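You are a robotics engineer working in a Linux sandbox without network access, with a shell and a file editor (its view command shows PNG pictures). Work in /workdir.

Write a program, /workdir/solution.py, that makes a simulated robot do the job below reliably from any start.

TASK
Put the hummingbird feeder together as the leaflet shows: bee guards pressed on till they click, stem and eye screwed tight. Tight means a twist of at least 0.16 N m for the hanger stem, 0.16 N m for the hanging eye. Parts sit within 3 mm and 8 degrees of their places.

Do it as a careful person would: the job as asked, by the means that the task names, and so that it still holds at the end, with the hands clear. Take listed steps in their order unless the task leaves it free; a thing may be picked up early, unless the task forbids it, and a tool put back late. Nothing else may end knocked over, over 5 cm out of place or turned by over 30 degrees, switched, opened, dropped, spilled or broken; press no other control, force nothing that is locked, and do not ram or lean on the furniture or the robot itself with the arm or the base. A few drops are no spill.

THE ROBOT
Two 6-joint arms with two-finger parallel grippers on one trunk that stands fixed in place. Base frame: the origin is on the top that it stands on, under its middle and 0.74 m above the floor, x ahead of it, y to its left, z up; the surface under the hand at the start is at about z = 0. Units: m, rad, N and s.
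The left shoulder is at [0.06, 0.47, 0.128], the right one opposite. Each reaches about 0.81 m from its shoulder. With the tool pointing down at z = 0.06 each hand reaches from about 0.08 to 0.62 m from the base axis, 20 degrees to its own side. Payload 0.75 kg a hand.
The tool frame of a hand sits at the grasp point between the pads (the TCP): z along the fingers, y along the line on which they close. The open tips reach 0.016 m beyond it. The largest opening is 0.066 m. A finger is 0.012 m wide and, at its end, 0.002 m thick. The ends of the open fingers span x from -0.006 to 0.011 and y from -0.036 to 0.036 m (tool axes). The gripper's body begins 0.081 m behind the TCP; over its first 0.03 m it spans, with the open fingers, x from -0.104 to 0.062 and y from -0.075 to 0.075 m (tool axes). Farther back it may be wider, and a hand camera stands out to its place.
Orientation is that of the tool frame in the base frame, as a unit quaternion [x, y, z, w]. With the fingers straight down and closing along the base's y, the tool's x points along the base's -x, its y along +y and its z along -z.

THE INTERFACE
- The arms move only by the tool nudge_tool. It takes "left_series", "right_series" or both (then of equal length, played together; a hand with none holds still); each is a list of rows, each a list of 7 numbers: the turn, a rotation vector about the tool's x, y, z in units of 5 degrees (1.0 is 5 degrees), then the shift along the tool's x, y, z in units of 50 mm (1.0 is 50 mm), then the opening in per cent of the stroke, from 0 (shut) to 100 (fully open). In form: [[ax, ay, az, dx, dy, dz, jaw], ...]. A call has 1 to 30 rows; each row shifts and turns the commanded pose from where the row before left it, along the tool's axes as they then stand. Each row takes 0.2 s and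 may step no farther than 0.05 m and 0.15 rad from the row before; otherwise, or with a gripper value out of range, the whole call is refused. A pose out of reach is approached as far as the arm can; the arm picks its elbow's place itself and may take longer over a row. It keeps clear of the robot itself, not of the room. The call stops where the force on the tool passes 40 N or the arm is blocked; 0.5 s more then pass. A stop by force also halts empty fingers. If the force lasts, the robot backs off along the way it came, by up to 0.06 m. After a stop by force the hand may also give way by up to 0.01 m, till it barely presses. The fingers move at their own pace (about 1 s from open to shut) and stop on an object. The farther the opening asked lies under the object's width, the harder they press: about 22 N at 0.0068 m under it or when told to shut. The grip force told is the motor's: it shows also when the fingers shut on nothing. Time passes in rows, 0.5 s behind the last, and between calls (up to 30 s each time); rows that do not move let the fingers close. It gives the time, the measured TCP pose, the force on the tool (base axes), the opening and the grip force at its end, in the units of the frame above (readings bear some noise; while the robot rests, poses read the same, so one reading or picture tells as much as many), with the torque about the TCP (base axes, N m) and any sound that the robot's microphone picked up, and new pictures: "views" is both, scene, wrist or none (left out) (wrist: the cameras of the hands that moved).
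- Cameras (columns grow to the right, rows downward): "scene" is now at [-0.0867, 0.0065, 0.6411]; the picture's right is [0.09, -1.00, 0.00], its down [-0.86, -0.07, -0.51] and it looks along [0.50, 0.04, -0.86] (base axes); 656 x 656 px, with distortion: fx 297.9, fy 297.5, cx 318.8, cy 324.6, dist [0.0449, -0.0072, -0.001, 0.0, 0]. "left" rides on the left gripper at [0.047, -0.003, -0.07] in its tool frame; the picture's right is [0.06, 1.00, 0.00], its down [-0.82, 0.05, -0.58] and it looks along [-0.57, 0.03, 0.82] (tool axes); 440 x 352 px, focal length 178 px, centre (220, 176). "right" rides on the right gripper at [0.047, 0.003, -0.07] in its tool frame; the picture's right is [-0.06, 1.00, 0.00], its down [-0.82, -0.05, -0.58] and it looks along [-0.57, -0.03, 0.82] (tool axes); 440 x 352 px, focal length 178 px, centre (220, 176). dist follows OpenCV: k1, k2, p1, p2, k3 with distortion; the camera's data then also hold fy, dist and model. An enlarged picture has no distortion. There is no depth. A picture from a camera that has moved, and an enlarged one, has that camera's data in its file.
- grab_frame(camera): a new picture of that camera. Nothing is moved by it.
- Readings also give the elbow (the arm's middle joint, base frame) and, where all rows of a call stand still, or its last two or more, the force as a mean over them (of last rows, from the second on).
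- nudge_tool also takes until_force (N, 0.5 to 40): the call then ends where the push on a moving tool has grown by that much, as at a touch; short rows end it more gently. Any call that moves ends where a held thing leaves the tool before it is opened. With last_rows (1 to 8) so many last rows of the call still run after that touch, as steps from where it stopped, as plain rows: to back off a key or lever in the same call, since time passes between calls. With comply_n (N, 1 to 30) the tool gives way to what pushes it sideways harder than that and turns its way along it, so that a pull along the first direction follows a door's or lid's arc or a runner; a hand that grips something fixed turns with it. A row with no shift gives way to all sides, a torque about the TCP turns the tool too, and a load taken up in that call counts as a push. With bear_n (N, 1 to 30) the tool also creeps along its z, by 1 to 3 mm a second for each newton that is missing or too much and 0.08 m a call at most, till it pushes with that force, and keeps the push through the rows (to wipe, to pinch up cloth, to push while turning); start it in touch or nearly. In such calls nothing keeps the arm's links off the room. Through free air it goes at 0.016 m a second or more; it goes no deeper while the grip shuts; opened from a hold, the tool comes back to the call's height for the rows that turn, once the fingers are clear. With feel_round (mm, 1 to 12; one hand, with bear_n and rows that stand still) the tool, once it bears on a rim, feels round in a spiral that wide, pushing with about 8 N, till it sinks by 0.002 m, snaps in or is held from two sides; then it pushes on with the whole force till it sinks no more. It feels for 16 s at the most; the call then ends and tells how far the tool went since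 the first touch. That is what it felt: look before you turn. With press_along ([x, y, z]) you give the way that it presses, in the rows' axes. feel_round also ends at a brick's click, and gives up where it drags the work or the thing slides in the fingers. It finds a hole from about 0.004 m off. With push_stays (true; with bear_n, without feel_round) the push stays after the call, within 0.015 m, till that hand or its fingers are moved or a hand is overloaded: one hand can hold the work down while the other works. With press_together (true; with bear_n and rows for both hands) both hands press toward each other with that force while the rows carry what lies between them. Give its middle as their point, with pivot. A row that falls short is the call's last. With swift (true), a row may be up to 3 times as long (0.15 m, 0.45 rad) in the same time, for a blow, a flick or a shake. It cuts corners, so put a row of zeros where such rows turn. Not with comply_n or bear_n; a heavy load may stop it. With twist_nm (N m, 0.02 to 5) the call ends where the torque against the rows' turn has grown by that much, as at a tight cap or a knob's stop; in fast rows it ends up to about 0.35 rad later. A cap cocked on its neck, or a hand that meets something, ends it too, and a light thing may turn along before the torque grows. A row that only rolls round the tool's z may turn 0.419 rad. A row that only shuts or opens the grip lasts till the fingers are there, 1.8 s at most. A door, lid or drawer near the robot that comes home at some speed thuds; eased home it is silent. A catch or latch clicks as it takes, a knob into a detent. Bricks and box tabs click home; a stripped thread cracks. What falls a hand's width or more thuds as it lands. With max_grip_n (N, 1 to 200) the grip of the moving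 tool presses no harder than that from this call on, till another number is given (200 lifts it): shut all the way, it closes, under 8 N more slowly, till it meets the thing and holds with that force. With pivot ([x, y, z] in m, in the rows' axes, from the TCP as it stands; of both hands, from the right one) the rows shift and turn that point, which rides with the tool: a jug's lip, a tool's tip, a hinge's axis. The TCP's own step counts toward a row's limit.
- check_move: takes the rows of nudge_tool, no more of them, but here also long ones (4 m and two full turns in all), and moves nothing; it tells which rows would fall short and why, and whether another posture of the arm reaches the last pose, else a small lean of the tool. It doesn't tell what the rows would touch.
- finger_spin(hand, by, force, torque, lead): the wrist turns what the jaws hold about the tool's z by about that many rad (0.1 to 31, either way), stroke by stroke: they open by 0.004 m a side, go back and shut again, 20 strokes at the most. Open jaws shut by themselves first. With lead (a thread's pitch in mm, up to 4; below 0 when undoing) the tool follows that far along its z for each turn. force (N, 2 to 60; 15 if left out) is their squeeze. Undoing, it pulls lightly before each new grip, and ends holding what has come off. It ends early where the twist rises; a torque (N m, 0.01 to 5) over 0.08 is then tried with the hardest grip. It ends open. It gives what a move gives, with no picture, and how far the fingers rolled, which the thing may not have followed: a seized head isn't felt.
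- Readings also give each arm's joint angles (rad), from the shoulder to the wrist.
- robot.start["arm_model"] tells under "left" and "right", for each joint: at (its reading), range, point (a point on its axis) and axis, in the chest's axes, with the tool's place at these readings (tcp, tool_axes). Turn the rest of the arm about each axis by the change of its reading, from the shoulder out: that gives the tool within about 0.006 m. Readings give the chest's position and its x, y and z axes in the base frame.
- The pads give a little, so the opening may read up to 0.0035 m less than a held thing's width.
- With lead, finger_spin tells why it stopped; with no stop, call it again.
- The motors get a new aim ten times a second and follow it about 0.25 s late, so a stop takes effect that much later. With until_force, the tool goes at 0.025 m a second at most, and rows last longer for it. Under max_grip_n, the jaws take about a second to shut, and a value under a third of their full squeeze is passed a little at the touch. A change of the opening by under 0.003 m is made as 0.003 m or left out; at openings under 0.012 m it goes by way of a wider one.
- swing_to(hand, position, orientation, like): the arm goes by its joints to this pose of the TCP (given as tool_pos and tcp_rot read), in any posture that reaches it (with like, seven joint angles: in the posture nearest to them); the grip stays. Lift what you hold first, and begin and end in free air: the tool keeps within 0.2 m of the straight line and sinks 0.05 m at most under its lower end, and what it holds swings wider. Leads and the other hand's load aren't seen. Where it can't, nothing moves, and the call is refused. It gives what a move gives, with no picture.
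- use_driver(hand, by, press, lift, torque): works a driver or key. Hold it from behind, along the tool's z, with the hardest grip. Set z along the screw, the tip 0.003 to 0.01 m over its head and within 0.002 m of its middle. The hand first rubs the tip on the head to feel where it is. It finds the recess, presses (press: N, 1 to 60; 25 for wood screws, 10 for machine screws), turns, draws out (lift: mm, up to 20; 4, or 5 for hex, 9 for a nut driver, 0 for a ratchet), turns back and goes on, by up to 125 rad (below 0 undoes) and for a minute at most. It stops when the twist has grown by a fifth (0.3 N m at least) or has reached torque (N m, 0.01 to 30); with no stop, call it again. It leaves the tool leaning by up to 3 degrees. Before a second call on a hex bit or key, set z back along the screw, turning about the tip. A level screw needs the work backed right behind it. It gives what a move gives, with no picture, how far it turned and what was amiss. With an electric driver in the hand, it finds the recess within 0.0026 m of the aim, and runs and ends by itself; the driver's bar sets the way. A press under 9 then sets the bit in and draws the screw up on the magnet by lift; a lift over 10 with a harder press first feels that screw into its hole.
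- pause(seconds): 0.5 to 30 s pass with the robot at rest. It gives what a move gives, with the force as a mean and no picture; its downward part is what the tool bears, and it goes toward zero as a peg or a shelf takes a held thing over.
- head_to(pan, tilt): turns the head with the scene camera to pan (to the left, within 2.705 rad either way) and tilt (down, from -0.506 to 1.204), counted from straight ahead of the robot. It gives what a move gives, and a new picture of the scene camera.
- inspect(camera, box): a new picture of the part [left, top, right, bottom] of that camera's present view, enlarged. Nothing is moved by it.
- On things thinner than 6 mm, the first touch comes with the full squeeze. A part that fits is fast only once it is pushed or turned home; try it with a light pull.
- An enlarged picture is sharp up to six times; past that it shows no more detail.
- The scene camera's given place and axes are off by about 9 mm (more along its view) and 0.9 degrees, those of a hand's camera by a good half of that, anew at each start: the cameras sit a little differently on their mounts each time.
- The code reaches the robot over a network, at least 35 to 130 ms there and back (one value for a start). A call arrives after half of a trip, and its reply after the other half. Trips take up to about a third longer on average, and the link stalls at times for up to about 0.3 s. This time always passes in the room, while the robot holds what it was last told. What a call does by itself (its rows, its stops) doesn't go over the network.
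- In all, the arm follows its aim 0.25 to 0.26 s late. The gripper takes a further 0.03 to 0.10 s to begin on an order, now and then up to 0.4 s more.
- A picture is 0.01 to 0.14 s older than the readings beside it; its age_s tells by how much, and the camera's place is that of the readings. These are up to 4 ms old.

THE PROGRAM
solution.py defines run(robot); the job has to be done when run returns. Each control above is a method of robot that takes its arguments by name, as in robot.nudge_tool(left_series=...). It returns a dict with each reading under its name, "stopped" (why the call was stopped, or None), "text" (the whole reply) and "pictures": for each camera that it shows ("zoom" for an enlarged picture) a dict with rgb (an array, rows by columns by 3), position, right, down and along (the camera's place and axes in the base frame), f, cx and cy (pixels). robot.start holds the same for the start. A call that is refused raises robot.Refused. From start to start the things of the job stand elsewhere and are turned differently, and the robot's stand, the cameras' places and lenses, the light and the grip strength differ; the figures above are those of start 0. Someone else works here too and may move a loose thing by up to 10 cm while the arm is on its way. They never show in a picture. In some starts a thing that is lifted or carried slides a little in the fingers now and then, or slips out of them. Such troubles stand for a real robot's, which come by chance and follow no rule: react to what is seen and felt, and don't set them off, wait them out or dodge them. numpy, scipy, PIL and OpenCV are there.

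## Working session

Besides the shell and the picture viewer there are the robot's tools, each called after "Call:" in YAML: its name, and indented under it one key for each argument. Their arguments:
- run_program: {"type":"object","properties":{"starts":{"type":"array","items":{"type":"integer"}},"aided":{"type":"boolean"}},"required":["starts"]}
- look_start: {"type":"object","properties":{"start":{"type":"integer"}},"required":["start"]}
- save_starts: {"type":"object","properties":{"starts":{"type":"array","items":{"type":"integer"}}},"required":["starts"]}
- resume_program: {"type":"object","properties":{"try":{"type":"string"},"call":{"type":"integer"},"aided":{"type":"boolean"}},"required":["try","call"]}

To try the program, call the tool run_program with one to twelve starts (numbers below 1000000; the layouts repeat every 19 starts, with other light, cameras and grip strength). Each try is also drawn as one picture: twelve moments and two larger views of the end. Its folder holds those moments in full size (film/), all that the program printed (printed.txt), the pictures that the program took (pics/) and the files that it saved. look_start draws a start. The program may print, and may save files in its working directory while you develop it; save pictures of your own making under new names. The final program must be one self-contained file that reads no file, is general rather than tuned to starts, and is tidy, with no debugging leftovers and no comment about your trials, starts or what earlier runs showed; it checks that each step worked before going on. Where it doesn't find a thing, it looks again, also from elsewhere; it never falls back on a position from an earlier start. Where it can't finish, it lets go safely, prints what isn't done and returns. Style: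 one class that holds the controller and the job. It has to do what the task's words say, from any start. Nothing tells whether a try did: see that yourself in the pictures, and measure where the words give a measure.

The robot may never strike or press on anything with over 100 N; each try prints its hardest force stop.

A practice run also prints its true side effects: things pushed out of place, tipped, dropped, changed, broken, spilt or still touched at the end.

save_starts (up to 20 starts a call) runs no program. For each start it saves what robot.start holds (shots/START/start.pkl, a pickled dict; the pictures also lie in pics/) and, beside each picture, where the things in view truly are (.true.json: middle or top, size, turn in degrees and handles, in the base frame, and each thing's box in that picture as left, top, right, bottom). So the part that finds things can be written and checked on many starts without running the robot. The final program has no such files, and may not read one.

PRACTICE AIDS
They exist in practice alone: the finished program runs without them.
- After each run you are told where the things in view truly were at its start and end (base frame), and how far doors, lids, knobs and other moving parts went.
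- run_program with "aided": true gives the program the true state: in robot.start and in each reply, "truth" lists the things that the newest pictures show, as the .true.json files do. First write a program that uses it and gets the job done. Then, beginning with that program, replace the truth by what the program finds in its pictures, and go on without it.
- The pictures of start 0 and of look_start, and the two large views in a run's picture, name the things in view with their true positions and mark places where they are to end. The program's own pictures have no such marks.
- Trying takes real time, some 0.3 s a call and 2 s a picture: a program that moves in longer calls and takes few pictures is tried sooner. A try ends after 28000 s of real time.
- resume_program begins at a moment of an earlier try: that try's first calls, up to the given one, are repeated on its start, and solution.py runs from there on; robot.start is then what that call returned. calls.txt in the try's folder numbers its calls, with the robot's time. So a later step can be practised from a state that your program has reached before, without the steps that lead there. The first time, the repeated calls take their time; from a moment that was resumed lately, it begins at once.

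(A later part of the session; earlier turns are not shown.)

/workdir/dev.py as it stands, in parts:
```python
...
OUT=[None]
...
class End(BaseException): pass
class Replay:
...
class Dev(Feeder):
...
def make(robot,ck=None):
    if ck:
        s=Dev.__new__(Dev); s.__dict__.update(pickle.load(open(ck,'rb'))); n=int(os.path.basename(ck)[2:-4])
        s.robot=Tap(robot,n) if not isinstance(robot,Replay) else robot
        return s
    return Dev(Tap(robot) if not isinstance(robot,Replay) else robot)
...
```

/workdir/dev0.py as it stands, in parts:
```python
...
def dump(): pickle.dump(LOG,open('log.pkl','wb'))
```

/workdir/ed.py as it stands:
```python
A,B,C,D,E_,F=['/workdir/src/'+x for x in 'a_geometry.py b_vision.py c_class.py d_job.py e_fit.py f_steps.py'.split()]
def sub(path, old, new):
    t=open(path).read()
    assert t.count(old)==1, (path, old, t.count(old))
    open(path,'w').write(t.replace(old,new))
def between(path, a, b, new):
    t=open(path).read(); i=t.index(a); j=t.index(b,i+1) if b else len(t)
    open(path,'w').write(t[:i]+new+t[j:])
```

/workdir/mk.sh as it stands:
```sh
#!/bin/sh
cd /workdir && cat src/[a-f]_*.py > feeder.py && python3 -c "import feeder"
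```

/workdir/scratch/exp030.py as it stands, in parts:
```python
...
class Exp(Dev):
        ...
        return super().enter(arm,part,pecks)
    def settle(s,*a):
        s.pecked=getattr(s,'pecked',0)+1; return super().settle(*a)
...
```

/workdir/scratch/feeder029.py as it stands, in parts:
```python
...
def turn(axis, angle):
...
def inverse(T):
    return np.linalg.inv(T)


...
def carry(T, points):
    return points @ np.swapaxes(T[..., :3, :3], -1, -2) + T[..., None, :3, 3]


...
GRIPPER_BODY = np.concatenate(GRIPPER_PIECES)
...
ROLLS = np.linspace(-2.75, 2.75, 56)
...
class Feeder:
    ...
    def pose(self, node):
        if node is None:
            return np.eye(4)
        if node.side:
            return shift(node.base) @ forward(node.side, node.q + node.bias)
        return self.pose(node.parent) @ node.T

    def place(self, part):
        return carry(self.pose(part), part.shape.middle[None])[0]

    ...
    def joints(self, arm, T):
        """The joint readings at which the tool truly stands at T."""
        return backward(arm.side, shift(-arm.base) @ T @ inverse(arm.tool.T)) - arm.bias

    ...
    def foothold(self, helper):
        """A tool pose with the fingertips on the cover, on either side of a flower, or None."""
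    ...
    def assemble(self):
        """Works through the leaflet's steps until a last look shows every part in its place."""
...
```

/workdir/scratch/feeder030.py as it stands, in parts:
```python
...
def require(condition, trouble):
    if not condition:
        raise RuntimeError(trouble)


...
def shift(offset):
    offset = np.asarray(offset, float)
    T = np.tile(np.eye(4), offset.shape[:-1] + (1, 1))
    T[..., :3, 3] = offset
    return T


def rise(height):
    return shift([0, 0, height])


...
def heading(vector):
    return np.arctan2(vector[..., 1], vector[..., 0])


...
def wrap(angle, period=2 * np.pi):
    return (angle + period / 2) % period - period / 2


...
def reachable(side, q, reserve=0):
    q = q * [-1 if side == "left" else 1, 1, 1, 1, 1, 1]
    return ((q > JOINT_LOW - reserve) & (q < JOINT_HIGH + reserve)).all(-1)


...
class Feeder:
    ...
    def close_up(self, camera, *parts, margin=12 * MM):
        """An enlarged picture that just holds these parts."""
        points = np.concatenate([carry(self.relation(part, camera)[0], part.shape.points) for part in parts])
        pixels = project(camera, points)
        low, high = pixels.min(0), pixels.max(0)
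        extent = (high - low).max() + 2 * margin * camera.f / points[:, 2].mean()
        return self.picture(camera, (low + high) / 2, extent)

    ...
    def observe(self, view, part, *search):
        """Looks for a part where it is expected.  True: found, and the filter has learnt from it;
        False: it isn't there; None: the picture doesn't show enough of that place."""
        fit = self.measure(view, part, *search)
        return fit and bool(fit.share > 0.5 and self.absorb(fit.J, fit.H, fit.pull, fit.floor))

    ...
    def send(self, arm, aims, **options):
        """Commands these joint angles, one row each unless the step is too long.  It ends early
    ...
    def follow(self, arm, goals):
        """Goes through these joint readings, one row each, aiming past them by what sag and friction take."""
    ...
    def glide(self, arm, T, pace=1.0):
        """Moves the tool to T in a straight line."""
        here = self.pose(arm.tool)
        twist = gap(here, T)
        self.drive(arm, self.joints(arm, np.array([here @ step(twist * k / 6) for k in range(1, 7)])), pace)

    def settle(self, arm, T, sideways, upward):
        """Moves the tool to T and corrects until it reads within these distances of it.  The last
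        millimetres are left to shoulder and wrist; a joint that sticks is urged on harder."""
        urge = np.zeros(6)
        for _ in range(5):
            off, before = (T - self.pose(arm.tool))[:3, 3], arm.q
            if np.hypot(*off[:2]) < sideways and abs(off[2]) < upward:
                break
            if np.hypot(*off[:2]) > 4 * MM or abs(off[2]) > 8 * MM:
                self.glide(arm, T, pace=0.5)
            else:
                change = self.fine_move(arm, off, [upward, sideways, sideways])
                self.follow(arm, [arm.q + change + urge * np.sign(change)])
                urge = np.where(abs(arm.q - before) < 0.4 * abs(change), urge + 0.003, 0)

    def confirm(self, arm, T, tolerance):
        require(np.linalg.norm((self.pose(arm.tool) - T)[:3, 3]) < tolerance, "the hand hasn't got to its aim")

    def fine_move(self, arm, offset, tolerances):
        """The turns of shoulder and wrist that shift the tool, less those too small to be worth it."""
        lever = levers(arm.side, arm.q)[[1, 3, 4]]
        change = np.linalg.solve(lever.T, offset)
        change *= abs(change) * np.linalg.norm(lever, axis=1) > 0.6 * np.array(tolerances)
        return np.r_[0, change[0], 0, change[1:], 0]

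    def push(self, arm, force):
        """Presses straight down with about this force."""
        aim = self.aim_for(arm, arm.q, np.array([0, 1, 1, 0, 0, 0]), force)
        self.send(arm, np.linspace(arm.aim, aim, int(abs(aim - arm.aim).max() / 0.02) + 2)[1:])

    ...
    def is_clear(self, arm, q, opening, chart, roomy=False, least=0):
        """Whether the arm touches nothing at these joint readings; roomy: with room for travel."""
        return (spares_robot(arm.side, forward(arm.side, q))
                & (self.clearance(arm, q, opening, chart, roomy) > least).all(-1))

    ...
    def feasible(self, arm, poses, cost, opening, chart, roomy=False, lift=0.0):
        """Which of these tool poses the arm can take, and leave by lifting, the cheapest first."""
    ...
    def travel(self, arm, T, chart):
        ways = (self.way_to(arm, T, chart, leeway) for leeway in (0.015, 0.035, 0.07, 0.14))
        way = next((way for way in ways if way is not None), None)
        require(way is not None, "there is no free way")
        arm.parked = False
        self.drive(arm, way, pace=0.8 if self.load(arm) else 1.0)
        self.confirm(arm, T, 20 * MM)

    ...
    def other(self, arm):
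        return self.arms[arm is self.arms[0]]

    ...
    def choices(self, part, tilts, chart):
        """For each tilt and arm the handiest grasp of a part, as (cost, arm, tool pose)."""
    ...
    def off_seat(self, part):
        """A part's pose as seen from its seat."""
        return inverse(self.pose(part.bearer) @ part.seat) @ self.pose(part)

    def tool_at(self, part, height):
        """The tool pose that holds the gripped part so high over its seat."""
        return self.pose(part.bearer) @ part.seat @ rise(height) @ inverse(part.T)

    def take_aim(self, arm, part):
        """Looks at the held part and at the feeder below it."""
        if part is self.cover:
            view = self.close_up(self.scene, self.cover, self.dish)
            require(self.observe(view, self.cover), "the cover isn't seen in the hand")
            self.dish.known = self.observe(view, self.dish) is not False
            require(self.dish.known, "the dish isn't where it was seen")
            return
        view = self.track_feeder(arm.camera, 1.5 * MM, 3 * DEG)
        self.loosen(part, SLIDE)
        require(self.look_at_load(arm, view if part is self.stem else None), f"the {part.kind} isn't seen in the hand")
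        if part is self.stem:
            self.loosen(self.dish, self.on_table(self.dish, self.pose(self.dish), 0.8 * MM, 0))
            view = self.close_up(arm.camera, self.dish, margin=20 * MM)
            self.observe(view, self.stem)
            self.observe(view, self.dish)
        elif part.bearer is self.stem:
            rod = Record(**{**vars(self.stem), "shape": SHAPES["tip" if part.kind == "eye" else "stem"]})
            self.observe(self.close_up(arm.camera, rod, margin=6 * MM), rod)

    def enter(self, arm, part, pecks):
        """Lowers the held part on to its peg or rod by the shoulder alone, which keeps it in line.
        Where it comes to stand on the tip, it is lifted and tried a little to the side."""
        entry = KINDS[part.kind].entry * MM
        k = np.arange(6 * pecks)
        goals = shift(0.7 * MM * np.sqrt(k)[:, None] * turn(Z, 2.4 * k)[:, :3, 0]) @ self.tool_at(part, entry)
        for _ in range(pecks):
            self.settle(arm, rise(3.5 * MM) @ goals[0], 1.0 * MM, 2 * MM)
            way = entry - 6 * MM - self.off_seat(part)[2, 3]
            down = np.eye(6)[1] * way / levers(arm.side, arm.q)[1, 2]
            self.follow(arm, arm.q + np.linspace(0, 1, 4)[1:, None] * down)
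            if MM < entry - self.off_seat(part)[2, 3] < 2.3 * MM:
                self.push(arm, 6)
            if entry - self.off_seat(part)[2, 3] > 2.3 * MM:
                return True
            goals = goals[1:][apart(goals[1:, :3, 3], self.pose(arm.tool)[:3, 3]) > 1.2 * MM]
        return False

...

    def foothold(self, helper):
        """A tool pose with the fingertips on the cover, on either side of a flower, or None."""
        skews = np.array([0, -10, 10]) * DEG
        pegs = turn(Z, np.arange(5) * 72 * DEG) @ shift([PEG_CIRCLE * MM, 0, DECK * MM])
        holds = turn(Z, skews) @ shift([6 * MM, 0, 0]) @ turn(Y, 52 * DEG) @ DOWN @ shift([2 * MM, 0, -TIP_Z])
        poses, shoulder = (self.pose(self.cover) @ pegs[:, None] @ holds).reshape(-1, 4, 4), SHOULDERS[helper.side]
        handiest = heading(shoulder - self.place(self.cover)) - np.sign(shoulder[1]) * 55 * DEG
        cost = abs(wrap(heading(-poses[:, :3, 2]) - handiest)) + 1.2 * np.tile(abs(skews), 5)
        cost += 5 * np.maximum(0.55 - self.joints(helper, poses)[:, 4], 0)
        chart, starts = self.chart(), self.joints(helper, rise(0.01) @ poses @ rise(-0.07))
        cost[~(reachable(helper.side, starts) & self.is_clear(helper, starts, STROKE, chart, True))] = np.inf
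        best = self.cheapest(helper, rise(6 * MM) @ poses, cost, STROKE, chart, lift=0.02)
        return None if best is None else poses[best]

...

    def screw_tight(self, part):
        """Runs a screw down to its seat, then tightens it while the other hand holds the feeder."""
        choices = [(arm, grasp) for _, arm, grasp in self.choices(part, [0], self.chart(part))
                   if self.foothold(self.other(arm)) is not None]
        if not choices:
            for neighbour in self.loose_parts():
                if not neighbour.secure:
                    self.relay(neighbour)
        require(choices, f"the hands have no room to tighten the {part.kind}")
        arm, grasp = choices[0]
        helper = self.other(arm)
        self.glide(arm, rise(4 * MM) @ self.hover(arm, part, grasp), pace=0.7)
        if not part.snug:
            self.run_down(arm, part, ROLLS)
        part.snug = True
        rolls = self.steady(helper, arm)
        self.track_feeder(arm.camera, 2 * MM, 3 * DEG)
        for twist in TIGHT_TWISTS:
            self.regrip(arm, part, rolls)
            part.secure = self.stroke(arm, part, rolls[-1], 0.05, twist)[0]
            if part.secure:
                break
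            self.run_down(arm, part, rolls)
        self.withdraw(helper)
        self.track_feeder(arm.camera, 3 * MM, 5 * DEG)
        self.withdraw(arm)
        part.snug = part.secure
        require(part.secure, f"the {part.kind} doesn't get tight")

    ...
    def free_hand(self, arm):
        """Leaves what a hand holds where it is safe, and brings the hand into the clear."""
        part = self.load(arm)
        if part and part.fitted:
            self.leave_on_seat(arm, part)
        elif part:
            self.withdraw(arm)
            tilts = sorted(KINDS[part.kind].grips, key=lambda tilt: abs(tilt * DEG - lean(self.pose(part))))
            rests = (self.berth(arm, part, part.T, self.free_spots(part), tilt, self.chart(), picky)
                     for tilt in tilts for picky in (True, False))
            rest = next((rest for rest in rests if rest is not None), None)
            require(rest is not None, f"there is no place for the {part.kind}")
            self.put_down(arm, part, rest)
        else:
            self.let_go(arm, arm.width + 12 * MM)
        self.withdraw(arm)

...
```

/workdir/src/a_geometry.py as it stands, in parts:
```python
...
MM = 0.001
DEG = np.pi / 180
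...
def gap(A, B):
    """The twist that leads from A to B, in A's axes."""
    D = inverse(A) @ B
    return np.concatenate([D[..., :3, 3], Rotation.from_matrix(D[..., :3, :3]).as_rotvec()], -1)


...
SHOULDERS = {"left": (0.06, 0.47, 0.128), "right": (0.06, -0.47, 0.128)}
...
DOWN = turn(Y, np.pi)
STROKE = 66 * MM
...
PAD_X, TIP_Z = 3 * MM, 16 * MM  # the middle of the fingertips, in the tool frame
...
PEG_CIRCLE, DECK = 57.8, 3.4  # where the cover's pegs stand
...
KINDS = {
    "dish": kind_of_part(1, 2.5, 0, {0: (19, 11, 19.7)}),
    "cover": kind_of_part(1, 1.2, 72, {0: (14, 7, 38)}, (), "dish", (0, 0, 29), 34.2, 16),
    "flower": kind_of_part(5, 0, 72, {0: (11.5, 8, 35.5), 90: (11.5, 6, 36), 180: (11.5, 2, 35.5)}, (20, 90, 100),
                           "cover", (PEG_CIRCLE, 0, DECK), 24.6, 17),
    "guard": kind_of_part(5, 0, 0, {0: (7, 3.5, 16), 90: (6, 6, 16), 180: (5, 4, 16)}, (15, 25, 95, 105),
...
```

View /workdir/v/a.png

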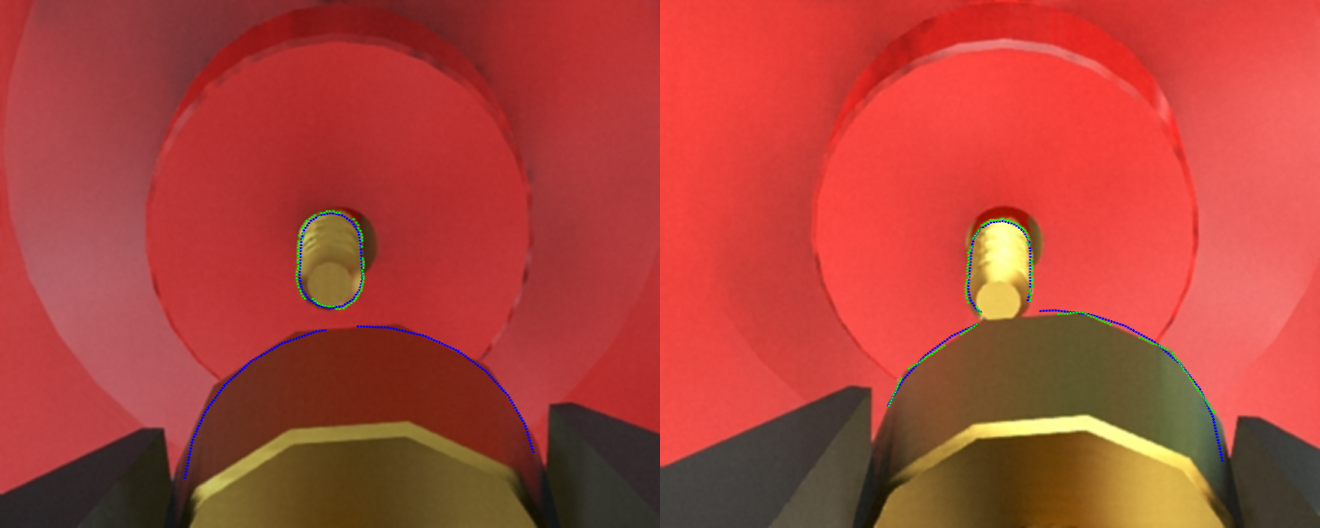

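```bash
cd /workdir && cat > e1.py <<'E'
from ed import *
sub(E_,"""            view = self.close_up(arm.camera, self.dish, margin=20 * MM)
            self.observe(view, self.stem)
            self.observe(view, self.dish)
""","""            self.observe(self.close_up(arm.camera, self.dish), self.dish)
""")
sub(E_,"""    def tool_at(self""",'''    def depth(self, part):
        """How far a part has sunk on to its peg or rod."""
        off = self.off_seat(part)[:3, 3]
        return KINDS[part.kind].entry * MM - off[2] if np.hypot(*off[:2]) < 12 * MM else 0

    def tool_at(self''')
sub(E_,"""            way = entry - 6 * MM - self.off_seat(part)[2, 3]
            down = np.eye(6)[1] * way / levers""","""            down = np.eye(6)[1] * (self.depth(part) - 6 * MM) / levers""")
sub(E_,"""            if MM < entry - self.off_seat(part)[2, 3] < 2.3 * MM:
                self.push(arm, 6)
            if entry - self.off_seat(part)[2, 3] > 2.3 * MM:
""","""            if MM < self.depth(part) < ENTERED:
                self.push(arm, 6)
            if self.depth(part) > ENTERED:
""")
sub(C,"GRAZE = ","ENTERED = 2.3 * MM  # a part that has sunk so far is past the tip of its peg or rod\nGRAZE = ")
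sub(F,"""        if part and part.fitted:
            self.leave""","""        if part and (part.fitted or KINDS[part.kind].threaded and part.bearer and self.depth(part) > ENTERED):
            self.leave""")
E
python3 e1.py && ./mk.sh; sed -n 1121,1262p runs/029_start37/dev.txt | grep -v "  go \| obs right z... cover\|EXTRA" | cut -c1-190 | head -100
```

```text
[689 955s] enter stem12 True off [-0.11  0.02  7.68] entry 11.2 calls 17
[692 960s] track -0.4 6.4 ('cover', [0.252, 0.0, 0.044], -76.0, 0) ('stem', [0.253, 0.005, 0.1], 172.0, 7)
[693 961s] roll -2.59 -> 2.51 of 2.75 False along 0 twist 0.07
[695 963s]   tint right stem12 True 0.84
[695 963s] screw_tight stem12
[697 965s] track 0.0 0.4 ('cover', [0.252, 0.0, 0.044], -76.0, 0) ('stem', [0.252, 0.0, 0.099], 172.0, 0)
[702 974s]   grip stem12 w 24.8 N 33.0
[705 980s] track -5.3 1.3 ('cover', [0.251, -0.002, 0.044], -81.0, 0) ('stem', [0.25, -0.002, 0.098], -150.0, 0)
[706 982s] roll -2.74 -> 2.66 of 2.75 False along 5 twist 0.07
[711 989s]   grip stem12 w 25.0 N 32.9
[714 994s] track -3.8 2.3 ('cover', [0.25, -0.005, 0.044], -85.0, 0) ('stem', [0.249, -0.004, 0.097], -97.0, 0)
[715 995s] roll -2.58 -> 2.50 of 2.75 False along 4 twist 0.07
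[719 1002s]   grip stem12 w 25.0 N 32.6
[722 1009s] track -5.6 3.2 ('cover', [0.247, -0.006, 0.045], -90.0, 1) ('stem', [0.247, -0.005, 0.098], -61.0, 1)
[723 1010s] roll -2.74 -> 2.65 of 2.75 False along 6 twist 0.07
[727 1017s]   grip stem12 w 25.2 N 32.6
[732 1023s] track -38.2 10.0 ('cover', [0.238, -0.011, 0.044], -128.0, 0) ('stem', [0.238, -0.011, 0.096], 121.0, 0)
[733 1024s] roll -2.58 -> 0.28 of 2.75 True along 38 twist 0.07
[733 1024s] steady left right
[738 1034s] steady -> [0.75] w [65.5, 38.5]
[739 1034s] track -0.0 0.3 ('cover', [0.238, -0.011, 0.044], -128.0, 0) ('stem', [0.238, -0.01, 0.096], 121.0, 0)
[742 1038s]   grip stem12 w 24.8 N 32.9
[744 1038s] track 0.2 1.2 ('cover', [0.238, -0.011, 0.044], -128.0, 0) ('stem', [0.238, -0.01, 0.096], 121.0, 0)
[745 1040s] roll 0.81 -> 0.85 of 0.75 False along 0 twist 0.23
[750 1045s]   grip stem12 w 24.1 N 33.2
[755 1048s] track 0.7 2.1 ('cover', [0.238, -0.012, 0.044], -128.0, 0) ('stem', [0.238, -0.012, 0.096], 118.0, 0)
[756 1050s] roll 0.85 -> 1.09 of 0.75 True along 1 twist 0.07
[759 1052s]   grip stem12 w 25.0 N 32.9
[761 1053s] track -2.5 1.1 ('cover', [0.238, -0.013, 0.044], -130.0, 0) ('stem', [0.238, -0.012, 0.096], 115.0, 0)
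[762 1054s] roll 0.84 -> 0.89 of 0.75 False along 2 twist 0.23
[765 1057s]   grip stem12 w 25.0 N 33.0
[770 1061s] track -1.1 2.3 ('cover', [0.24, -0.015, 0.044], -131.0, 0) ('stem', [0.24, -0.014, 0.096], 114.0, 0)
[771 1062s] roll 0.88 -> 1.16 of 0.75 True along 1 twist 0.07
[774 1065s]   grip stem12 w 25.0 N 33.6
[776 1066s] track -2.6 1.8 ('cover', [0.241, -0.015, 0.044], -134.0, 0) ('stem', [0.241, -0.014, 0.096], 111.0, 0)
[777 1067s] roll 0.90 -> 0.94 of 0.75 False along 3 twist 0.23
[779 1069s]   grip stem12 w 25.2 N 33.2
[784 1072s] track 1.8 2.2 ('cover', [0.241, -0.015, 0.044], -132.0, 0) ('stem', [0.241, -0.015, 0.096], 123.0, 0)
[785 1074s] roll 0.94 -> 0.97 of 0.75 True along 2 twist 0.07
[788 1077s]   grip stem12 w 23.6 N 33.2
[790 1078s] track 0.5 2.3 ('cover', [0.242, -0.017, 0.044], -131.0, 0) ('stem', [0.242, -0.016, 0.096], 124.0, 0)
[791 1079s] roll 0.97 -> 1.01 of 0.75 False along 1 twist 0.22
[794 1082s]   grip stem12 w 23.6 N 33.1
[799 1085s] track -8.0 2.4 ('cover', [0.241, -0.018, 0.044], -139.0, 0) ('stem', [0.241, -0.017, 0.096], 118.0, 0)
[800 1087s] roll 1.00 -> 1.12 of 0.75 True along 8 twist 0.07
[803 1089s]   grip stem12 w 23.8 N 32.8
[805 1090s] track 4.3 4.3 ('cover', [0.244, -0.019, 0.044], -135.0, 0) ('stem', [0.244, -0.018, 0.096], 126.0, 0)
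[806 1092s] roll 0.87 -> 0.92 of 0.75 False along 4 twist 0.21
[809 1095s]   grip stem12 w 23.4 N 32.6
[814 1099s] track 0.1 0.5 ('cover', [0.244, -0.019, 0.044], -135.0, 0) ('stem', [0.244, -0.019, 0.096], 114.0, 0)
[815 1100s] roll 0.90 -> 1.16 of 0.75 True along 0 twist 0.07
[817 1102s]   grip stem12 w 25.0 N 33.3
[819 1103s] track -1.9 0.2 ('cover', [0.244, -0.019, 0.044], -137.0, 0) ('stem', [0.244, -0.019, 0.096], 112.0, 0)
[820 1104s] roll 0.90 -> 0.94 of 0.75 False along 2 twist 0.2
[822 1106s]   grip stem12 w 24.8 N 33.1
[827 1109s] track 0.8 1.0 ('cover', [0.245, -0.02, 0.044], -136.0, 0) ('stem', [0.245, -0.019, 0.096], 111.0, 0)
[828 1111s] roll 0.95 -> 1.22 of 0.75 True along 1 twist 0.07
[830 1112s]   grip stem12 w 25.0 N 32.9
[832 1113s] track -1.7 0.5 ('cover', [0.245, -0.02, 0.044], -138.0, 0) ('stem', [0.245, -0.019, 0.096], 109.0, 0)
[833 1115s] roll 0.96 -> 1.00 of 0.75 False along 2 twist 0.19
[835 1117s]   grip stem12 w 25.0 N 32.7
[840 1120s] track 0.3 1.3 ('cover', [0.245, -0.02, 0.044], -137.0, 0) ('stem', [0.245, -0.019, 0.096], 107.0, 0)
[841 1122s] roll 0.99 -> 1.28 of 0.75 True along 0 twist 0.07
[844 1124s]   grip stem12 w 25.0 N 32.4
[846 1125s] track -0.7 0.3 ('cover', [0.245, -0.02, 0.044], -138.0, 0) ('stem', [0.245, -0.019, 0.096], 106.0, 0)
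[847 1126s] roll 1.02 -> 1.06 of 0.75 False along 1 twist 0.18
[850 1129s]   grip stem12 w 25.0 N 32.9
[855 1132s] track -0.3 1.4 ('cover', [0.245, -0.021, 0.044], -140.0, 0) ('stem', [0.245, -0.02, 0.096], 95.0, 0)
[856 1134s] roll 0.79 -> 0.82 of 0.75 True along 0 twist 0.07
[856 1134s] withdraw left
[858 1136s] track -1.1 1.0 ('cover', [0.246, -0.02, 0.044], -140.0, 0) ('stem', [0.245, -0.02, 0.096], 95.0, 0)
[858 1136s] withdraw right
[859 1138s] screw_tight RAISED RuntimeError("the stem doesn't get tight") 
[859 1138s] FREE HANDS
[860 1139s] withdraw left
[862 1142s] withdraw right
[863 1144s] survey
```

```bash
cd /workdir && grep -h "steady ->" runs/02[79]_*/dev.txt | sed 's/.*steady -> //' | cut -c1-90 | head -50; cat > t29.py <<'E'
import sys,importlib.util
sp=importlib.util.spec_from_file_location('feeder','scratch/feeder029.py'); m=importlib.util.module_from_spec(sp); sys.modules['feeder']=m; sp.loader.exec_module(m)
from dev import *
import dev,glob
dev.OUT[0]=open('/dev/null','w')
run,at='029_start37',733
n=max(k for k in (int(os.path.basename(p)[2:-4]) for p in glob.glob(f'runs/{run}/ck*.pkl')) if k<=at)
r=Replay('runs/'+run,n); s=make(r,f'runs/{run}/ck{n}.pkl'); Dev.save=lambda *a:None
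def steady(s,helper,arm):
    pickle.dump(s.__dict__|{'robot':None,'log':[],'n':0},open(f'scratch/dry108.pkl','wb'))
    T=s.foothold(helper); print(inverse(s.pose(s.cover))@T, s.joints(helper,T))
    tools = s.pose(arm.tool) @ turn(Z, ROLLS - arm.q[5])
    print(np.array([cdist(carry(tool, GRIPPER_BODY), carry(T, GRIPPER_BODY)).min()*1000 for tool in tools]).round(0)); print(s.pose(arm.tool), s.place(s.cover))
    raise End()
Dev.steady=steady
try: s.assemble()
except End as e: print(e)
E
python3 t29.py
```

```text
[-2.75 -2.65 -2.55 -2.45 -2.35 -2.25 -2.15 -2.05 -1.95 -1.85 w [66.0, 66.0]
[-2.75 -2.65 -2.55 -2.45 -2.35 -2.25 -2.15 -2.05 -1.95 -1.85 w [38.6, 65.9]
[-2.75 -2.65 -2.55 -2.45 -2.35 -2.25 -2.15 -2.05 -1.95 -1.85 w [49.0, 65.9]
[0.05 0.15 0.25 0.35 0.45 0.55 0.65 0.75 0.85 0.95 1.05 1.15 w [38.3, 65.9]
[-2.75 -2.65 -2.55 -2.45 -2.35 -2.25 -2.15 -2.05 -1.95 -1.85 w [48.3, 65.9]
[-2.75 -2.65 -2.55 -2.45 -2.35 -2.25 -2.15 -2.05 -1.95 -1.85 w [38.8, 65.4]
[-2.75 -2.65 -2.55 -2.45 -2.35 -2.25 -2.15 -2.05 -1.95 -1.85 w [65.7, 48.6]
[0.25 0.35 0.45 0.55 0.65 0.75 0.85 0.95 1.05 1.15 1.25 1.35 w [38.5, 66.0]
[-2.75 -2.65 -2.55 -2.45 -2.35 -2.25 -2.15 -2.05 -1.95 -1.85 w [48.4, 66.0]
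[-2.75 -2.65 -2.55 -2.45 -2.35 -2.25 -2.15 -2.05 -1.95 -1.85 w [39.1, 66.0]
[-2.75 -2.65 -2.55 -2.45 -2.35 -2.25 -2.15 -2.05 -1.95 -1.85 w [65.7, 49.0]
[-0.05  0.05  0.15  0.25  0.35  0.45  0.55  0.65  0.75  0.85 w [38.4, 66.0]
[-2.75 -2.65 -2.55 -2.45 -2.35 -2.25 -2.15 -2.05 -1.95 -1.85 w [48.3, 66.0]
[-2.75 -2.65 -2.55 -2.45 -2.35 -2.25 -2.15 -2.05 -1.95 -1.85 w [65.9, 38.6]
[-2.75 -2.65 -2.55 -2.45 -2.35 -2.25 -2.15 -2.05 -1.95 -1.85 w [65.9, 48.9]
[0.95 1.05 1.15 1.25 1.35 1.45 1.55 1.65 1.75 1.85] w [39.1, 65.7]
[-2.75 -2.65 -2.55 -2.45 -2.35 -2.25 -2.15 -2.05 -1.95 -1.85 w [48.3, 65.7]
[0.45 0.55 0.65 0.75 0.85 0.95 1.05 1.15 1.25 1.35 1.45 1.55 w [38.6, 65.6]
[-2.75 -2.65 -2.55 -2.45 -2.35 -2.25 -2.15 -2.05 -1.95 -1.85 w [48.2, 65.6]
[-2.75 -2.65 -2.55 -2.45 -2.35 -2.25 -2.15 -2.05 -1.95 -1.85 w [39.1, 66.0]
[-2.75 -2.65 -2.55 -2.45 -2.35 -2.25 -2.15 -2.05 -1.95 -1.85 w [49.0, 66.0]
[0.05 0.15 0.25 0.35 0.45 0.55 0.65 0.75 0.85 0.95 1.05 1.15 w [38.4, 66.0]
[-2.75 -2.65 -2.55 -2.45 -2.35 -2.25 -2.15 -2.05 -1.95 -1.85 w [66.0, 49.0]
[0.25 0.35 0.45 0.55 0.65 0.75 0.85 0.95 1.05 1.15 1.25 1.35 w [38.6, 65.5]
[-2.75 -2.65 -2.55 -2.45 -2.35 -2.25 -2.15 -2.05 -1.95 -1.85 w [49.1, 65.9]
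[-2.75 -2.65 -2.55 -2.45 -2.35 -2.25 -2.15 -2.05 -1.95 -1.85 w [65.9, 38.5]
[-2.75 -2.65 -2.55 -2.45 -2.35 -2.25 -2.15 -2.05 -1.95 -1.85 w [49.0, 65.9]
[0.75] w [65.5, 38.5]
[0.15 0.25 0.35 0.45 0.55 0.65 0.75 0.85 0.95 1.05 1.15 1.25 w [38.3, 65.5]
[-2.75 -2.65 -2.55 -2.45 -2.35 -2.25 -2.15 -2.05 -1.95 -1.85 w [65.7, 49.0]
[0.05 0.15 0.25 0.35 0.45 0.55 0.65 0.75 0.85 0.95 1.05 1.15 w [38.6, 65.9]
[-2.75 -2.65 -2.55 -2.45 -2.35 -2.25 -2.15 -2.05 -1.95 -1.85 w [65.7, 48.8]
[-2.75 -2.65 -2.55 -2.45 -2.35 -2.25 -2.15 -2.05 -1.95 -1.85 w [38.4, 66.0]
[-2.75 -2.65 -2.55 -2.45 -2.35 -2.25 -2.15 -2.05 -1.95 -1.85 w [66.0, 48.6]
[-2.75 -2.65 -2.55 -2.45 -2.35 -2.25 -2.15 -2.05 -1.95 -1.85 w [38.8, 65.6]
[-2.75 -2.65 -2.55 -2.45 -2.35 -2.25 -2.15 -2.05 -1.95 -1.85 w [65.8, 48.2]
[-2.75 -2.65 -2.55 -2.45 -2.35 -2.25 -2.15 -2.05 -1.95 -1.85 w [38.5, 65.5]
[-2.75 -2.65 -2.55 -2.45 -2.35 -2.25 -2.15 -2.05 -1.95 -1.85 w [65.9, 49.0]
Setback: the stem doesn't go on
Setback: the stem doesn't go on
Setback: the stem doesn't go on
[[-0.19 -0.95 -0.24  0.02]
 [-0.59  0.31 -0.75  0.07]
 [ 0.79  0.   -0.62  0.01]
 [ 0.    0.    0.    1.  ]] [-0.78  0.37  2.02 -1.34  0.84 -1.03]
[ 7.  8.  9. 14.  9.  7.  5.  7.  4.  7.  6.  8.  7.  8.  6.  7.  6.  7.  8. 14. 12.  4.  4.  1.  3.  0.  4.  1.  4.  3.  3.  4.  4.  7. 12. 14.  8.  8.  6.  8.  5.  7.  7.  8.  7.  7.  5.  5.  5.
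  5.  8. 14. 10. 11.  7.  9.]
[[-0.61 -0.79 -0.06  0.25]
 [-0.78  0.61 -0.11 -0.  ]
 [ 0.12 -0.02 -0.99  0.07]
 [ 0.    0.    0.    1.  ]] [ 0.25 -0.01  0.04]
```

```bash
cd /workdir && cat > e1.py <<'E'
from ed import *
between(C,"    def settle","    def confirm",'''    def settle(self, arm, T, sideways, upward):
        """Moves the tool to T and corrects until it reads within these distances of it.  The last
        millimetres are left to shoulder and wrist; a joint that sticks is urged on harder."""
        urge, askew = np.zeros(6), np.hypot(*gap(self.pose(arm.tool), T)[3:5]) > 1.8 * DEG
        for _ in range(5):
            off, before = (T - self.pose(arm.tool))[:3, 3], arm.q
            if askew or np.hypot(*off[:2]) > 4 * MM or abs(off[2]) > 8 * MM:
                self.glide(arm, T, pace=0.5)
                askew = False
            elif np.hypot(*off[:2]) < sideways and abs(off[2]) < upward:
                break
            else:
                change = self.fine_move(arm, off, [upward, sideways, sideways])
                self.follow(arm, [arm.q + change + urge * np.sign(change)])
                urge = np.where(abs(arm.q - before) < 0.4 * abs(change), urge + 0.003, 0)

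''')
between(E_,"    def foothold","    def screw_tight",'''    def footholds(self, helper):
        """Tool poses with the fingertips on the cover, on either side of a flower, the handiest first."""
        skews = np.array([0, -10, 10]) * DEG
        pegs = turn(Z, np.arange(5) * 72 * DEG) @ shift([PEG_CIRCLE * MM, 0, DECK * MM])
        holds = turn(Z, skews) @ shift([6 * MM, 0, 0]) @ turn(Y, 52 * DEG) @ DOWN @ shift([2 * MM, 0, -TIP_Z])
        poses, shoulder = (self.pose(self.cover) @ pegs[:, None] @ holds).reshape(-1, 4, 4), SHOULDERS[helper.side]
        handiest = heading(shoulder - self.place(self.cover)) - np.sign(shoulder[1]) * 55 * DEG
        cost = abs(wrap(heading(-poses[:, :3, 2]) - handiest)) + 1.2 * np.tile(abs(skews), 5)
        cost += 5 * np.maximum(0.55 - self.joints(helper, poses)[:, 4], 0)
        chart, starts = self.chart(), self.joints(helper, rise(0.01) @ poses @ rise(-0.07))
        cost[~(reachable(helper.side, starts) & self.is_clear(helper, starts, STROKE, chart, True))] = np.inf
        return poses[list(self.feasible(helper, rise(6 * MM) @ poses, cost, STROKE, chart, lift=0.02))]

    def teamwork(self, arm, grasp):
        """A foothold for the other hand, and the rolls at which the hand at this grasp keeps clear of it; or None."""
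        tools = grasp @ turn(Z, ROLLS - self.joints(arm, grasp)[5])
        for T in self.footholds(self.other(arm)):
            clear = np.array([cdist(carry(tool, GRIPPER_BODY), carry(T, GRIPPER_BODY)).min() > 0.014 for tool in tools])
            runs = np.split(np.arange(len(ROLLS)), np.flatnonzero(np.diff(clear)) + 1)
            run = max(runs, key=lambda run: clear[run].sum())
            if clear[run].sum() > 8:
                return T, ROLLS[run]
        return None

    def steady(self, helper, arm):
        """Holds the feeder down with the helper.  Gives the rolls that this leaves to the other hand."""
        plan = self.teamwork(arm, self.pose(arm.tool))
        require(plan, "the other hand can't hold the feeder")
        T, rolls = plan
        self.send(arm, [np.r_[arm.aim[:5], rolls[0]]])
        helper.opening = STROKE
        self.travel(helper, rise(0.01) @ T @ rise(-0.07), self.chart())
        self.glide(helper, rise(0.008) @ T, pace=0.6)
        self.glide(helper, rise(-0.004) @ T, pace=0.3)
        self.push(helper, 12)
        self.confirm(helper, T, 8 * MM)
        return rolls

''')
sub(E_,"""        choices = [(arm, grasp) for _, arm, grasp in self.choices(part, [0], self.chart(part))
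                   if self.foothold(self.other(arm)) is not None]
""","""        choices = [(arm, grasp) for _, arm, grasp in self.choices(part, [0], self.chart(part))
                   if self.teamwork(arm, grasp)]
""")
E
python3 e1.py && ./mk.sh; grep -n "track\|roll\|slide\|steady\|screw_tight\|fit " runs/029_start28/dev.txt | tail -42 | cut -c1-190
```

```text
494:[337 510s] steady right left
498:[342 520s] steady -> [-2.75 -2.65 -2.55 -2.45 -2.35 -2.25 -2.15 -2.05 -1.95 -1.85 w [39.1, 66.0]
500:[343 520s] track -0.1 0.4 ('cover', [0.266, 0.007, 0.044], -144.0, 0) ('stem', [0.266, 0.007, 0.096], 85.0, 0)
503:[347 533s] track -6.6 4.6 ('cover', [0.27, 0.009, 0.044], -151.0, 0) ('stem', [0.27, 0.009, 0.096], 34.0, 0)
504:[348 534s] roll -2.74 -> -1.25 of -0.15 False along 7 twist 0.23
510:[357 542s] track 4.8 1.4 ('cover', [0.269, 0.009, 0.043], -146.0, 0) ('stem', [0.269, 0.009, 0.096], 50.0, 0)
511:[358 544s] roll -2.55 -> -2.50 of -0.15 True along 5 twist 0.07
516:[365 555s] track -35.9 2.8 ('cover', [0.276, 0.013, 0.044], 178.0, 0) ('stem', [0.276, 0.014, 0.096], 14.0, 0)
517:[366 556s] roll -2.51 -> -1.72 of -0.15 True along 36 twist 0.23
521:[368 558s] track -0.1 0.1 ('cover', [0.276, 0.013, 0.044], 178.0, 0) ('stem', [0.276, 0.013, 0.096], 14.0, 0)
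526:[369 560s] slide_feeder [array([0.23, 0.  , 0.  ])]
530:[372 567s] track 0.2 0.1 ('cover', [0.276, 0.013, 0.044], 178.0, 0) ('stem', [0.276, 0.013, 0.096], 14.0, 0)
537:[379 577s] track -0.3 0.7 ('cover', [0.232, -0.002, 0.044], 178.0, 0) ('stem', [0.232, -0.002, 0.096], 13.0, 0)
551:[388 593s] fit right moat13
554:[390 597s] track -0.1 0.4 ('cover', [0.232, -0.002, 0.044], 178.0, 0) ('stem', [0.232, -0.002, 0.096], 13.0, 0)
595:[422 651s] fit left eye14
598:[425 658s] track 0.1 0.2 ('cover', [0.232, -0.002, 0.044], 178.0, 0) ('stem', [0.232, -0.001, 0.096], 13.0, 0) ('eye', [0.236, -0.001, 0.201], 79.0, 1)
610:[437 674s] track -5.9 1.4 ('cover', [0.234, 0.001, 0.044], 172.0, 0) ('stem', [0.235, 0.0, 0.096], 7.0, 0) ('eye', [0.235, 0.0, 0.158], 147.0, 0)
611:[438 675s] roll -2.55 -> 2.55 of 2.75 False along 6 twist 0.07
614:[440 677s] screw_tight eye14
617:[442 678s] track -0.2 0.5 ('cover', [0.234, 0.001, 0.044], 171.0, 0) ('stem', [0.235, 0.001, 0.096], 7.0, 0) ('eye', [0.235, 0.001, 0.157], 146.0, 0)
623:[450 691s] track -2.9 1.3 ('cover', [0.237, 0.001, 0.044], 169.0, 0) ('stem', [0.237, 0.001, 0.096], 4.0, 0) ('eye', [0.237, 0.001, 0.157], -42.0, 0)
624:[451 692s] roll -0.59 -> 2.71 of 2.75 False along 3 twist 0.07
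630:[459 702s] track -3.5 1.0 ('cover', [0.239, 0.001, 0.044], 165.0, 0) ('stem', [0.239, 0.001, 0.096], 1.0, 0) ('eye', [0.239, 0.001, 0.156], 147.0, 0)
631:[460 704s] roll -0.44 -> 2.55 of 2.75 False along 4 twist 0.07
637:[468 715s] track -2.0 1.3 ('cover', [0.241, -0.002, 0.044], 163.0, 0) ('stem', [0.241, -0.002, 0.096], -1.0, 0) ('eye', [0.241, -0.002, 0.156], -42.0, 0)
638:[469 716s] roll -0.59 -> 2.71 of 2.75 False along 2 twist 0.07
645:[478 728s] track -0.1 0.8 ('cover', [0.241, -0.002, 0.044], 163.0, 0) ('stem', [0.242, -0.002, 0.096], -1.0, 0) ('eye', [0.242, -0.002, 0.155], 147.0, 0)
646:[479 730s] roll -0.43 -> 2.56 of 2.75 False along 0 twist 0.07
652:[488 740s] track -1.8 0.9 ('cover', [0.243, -0.001, 0.044], 161.0, 0) ('stem', [0.243, -0.001, 0.096], -3.0, 0) ('eye', [0.243, -0.001, 0.155], 61.0, 0)
653:[489 742s] roll -0.57 -> 0.93 of 2.75 True along 2 twist 0.07
654:[489 742s] steady right left
658:[494 753s] steady -> [-2.75 -2.65 -2.55 -2.45 -2.35 -2.25 -2.15 -2.05 -1.95 -1.85 w [49.0, 66.0]
660:[495 753s] track -0.2 0.3 ('cover', [0.243, -0.001, 0.043], 161.0, 0) ('stem', [0.243, -0.001, 0.096], -3.0, 0) ('eye', [0.243, -0.001, 0.155], 61.0, 0)
667:[503 768s] track -18.5 7.8 ('cover', [0.259, 0.002, 0.045], 143.0, 2) ('stem', [0.26, 0.001, 0.097], -26.0, 1) ('eye', [0.26, -0.001, 0.156], 19.0, 1)
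668:[504 769s] roll -2.24 -> -0.76 of 2.75 False along 18 twist 0.23
674:[513 777s] track 1.2 1.1 ('cover', [0.259, 0.003, 0.043], 144.0, 0) ('stem', [0.259, 0.003, 0.096], -16.0, 0) ('eye', [0.259, 0.002, 0.155], 30.0, 0)
675:[514 778s] roll -1.47 -> -1.43 of 2.75 True along 1 twist 0.07
681:[522 792s] track -35.6 8.2 ('cover', [0.278, 0.005, 0.044], 108.0, 1) ('stem', [0.279, 0.004, 0.097], -52.0, 1) ('eye', [0.28, 0.004, 0.156], -8.0, 1)
682:[523 794s] roll -1.65 -> -0.26 of 2.75 True along 36 twist 0.23
686:[525 795s] track -0.0 0.5 ('cover', [0.278, 0.004, 0.044], 108.0, 0) ('stem', [0.278, 0.004, 0.096], -52.0, 0) ('eye', [0.278, 0.004, 0.155], -8.0, 0)
695:[530 807s] track 0.0 0.2 ('cover', [0.278, 0.004, 0.044], 108.0, 0) ('stem', [0.278, 0.004, 0.096], -52.0, 0) ('eye', [0.278, 0.004, 0.155], -8.0, 0)
```

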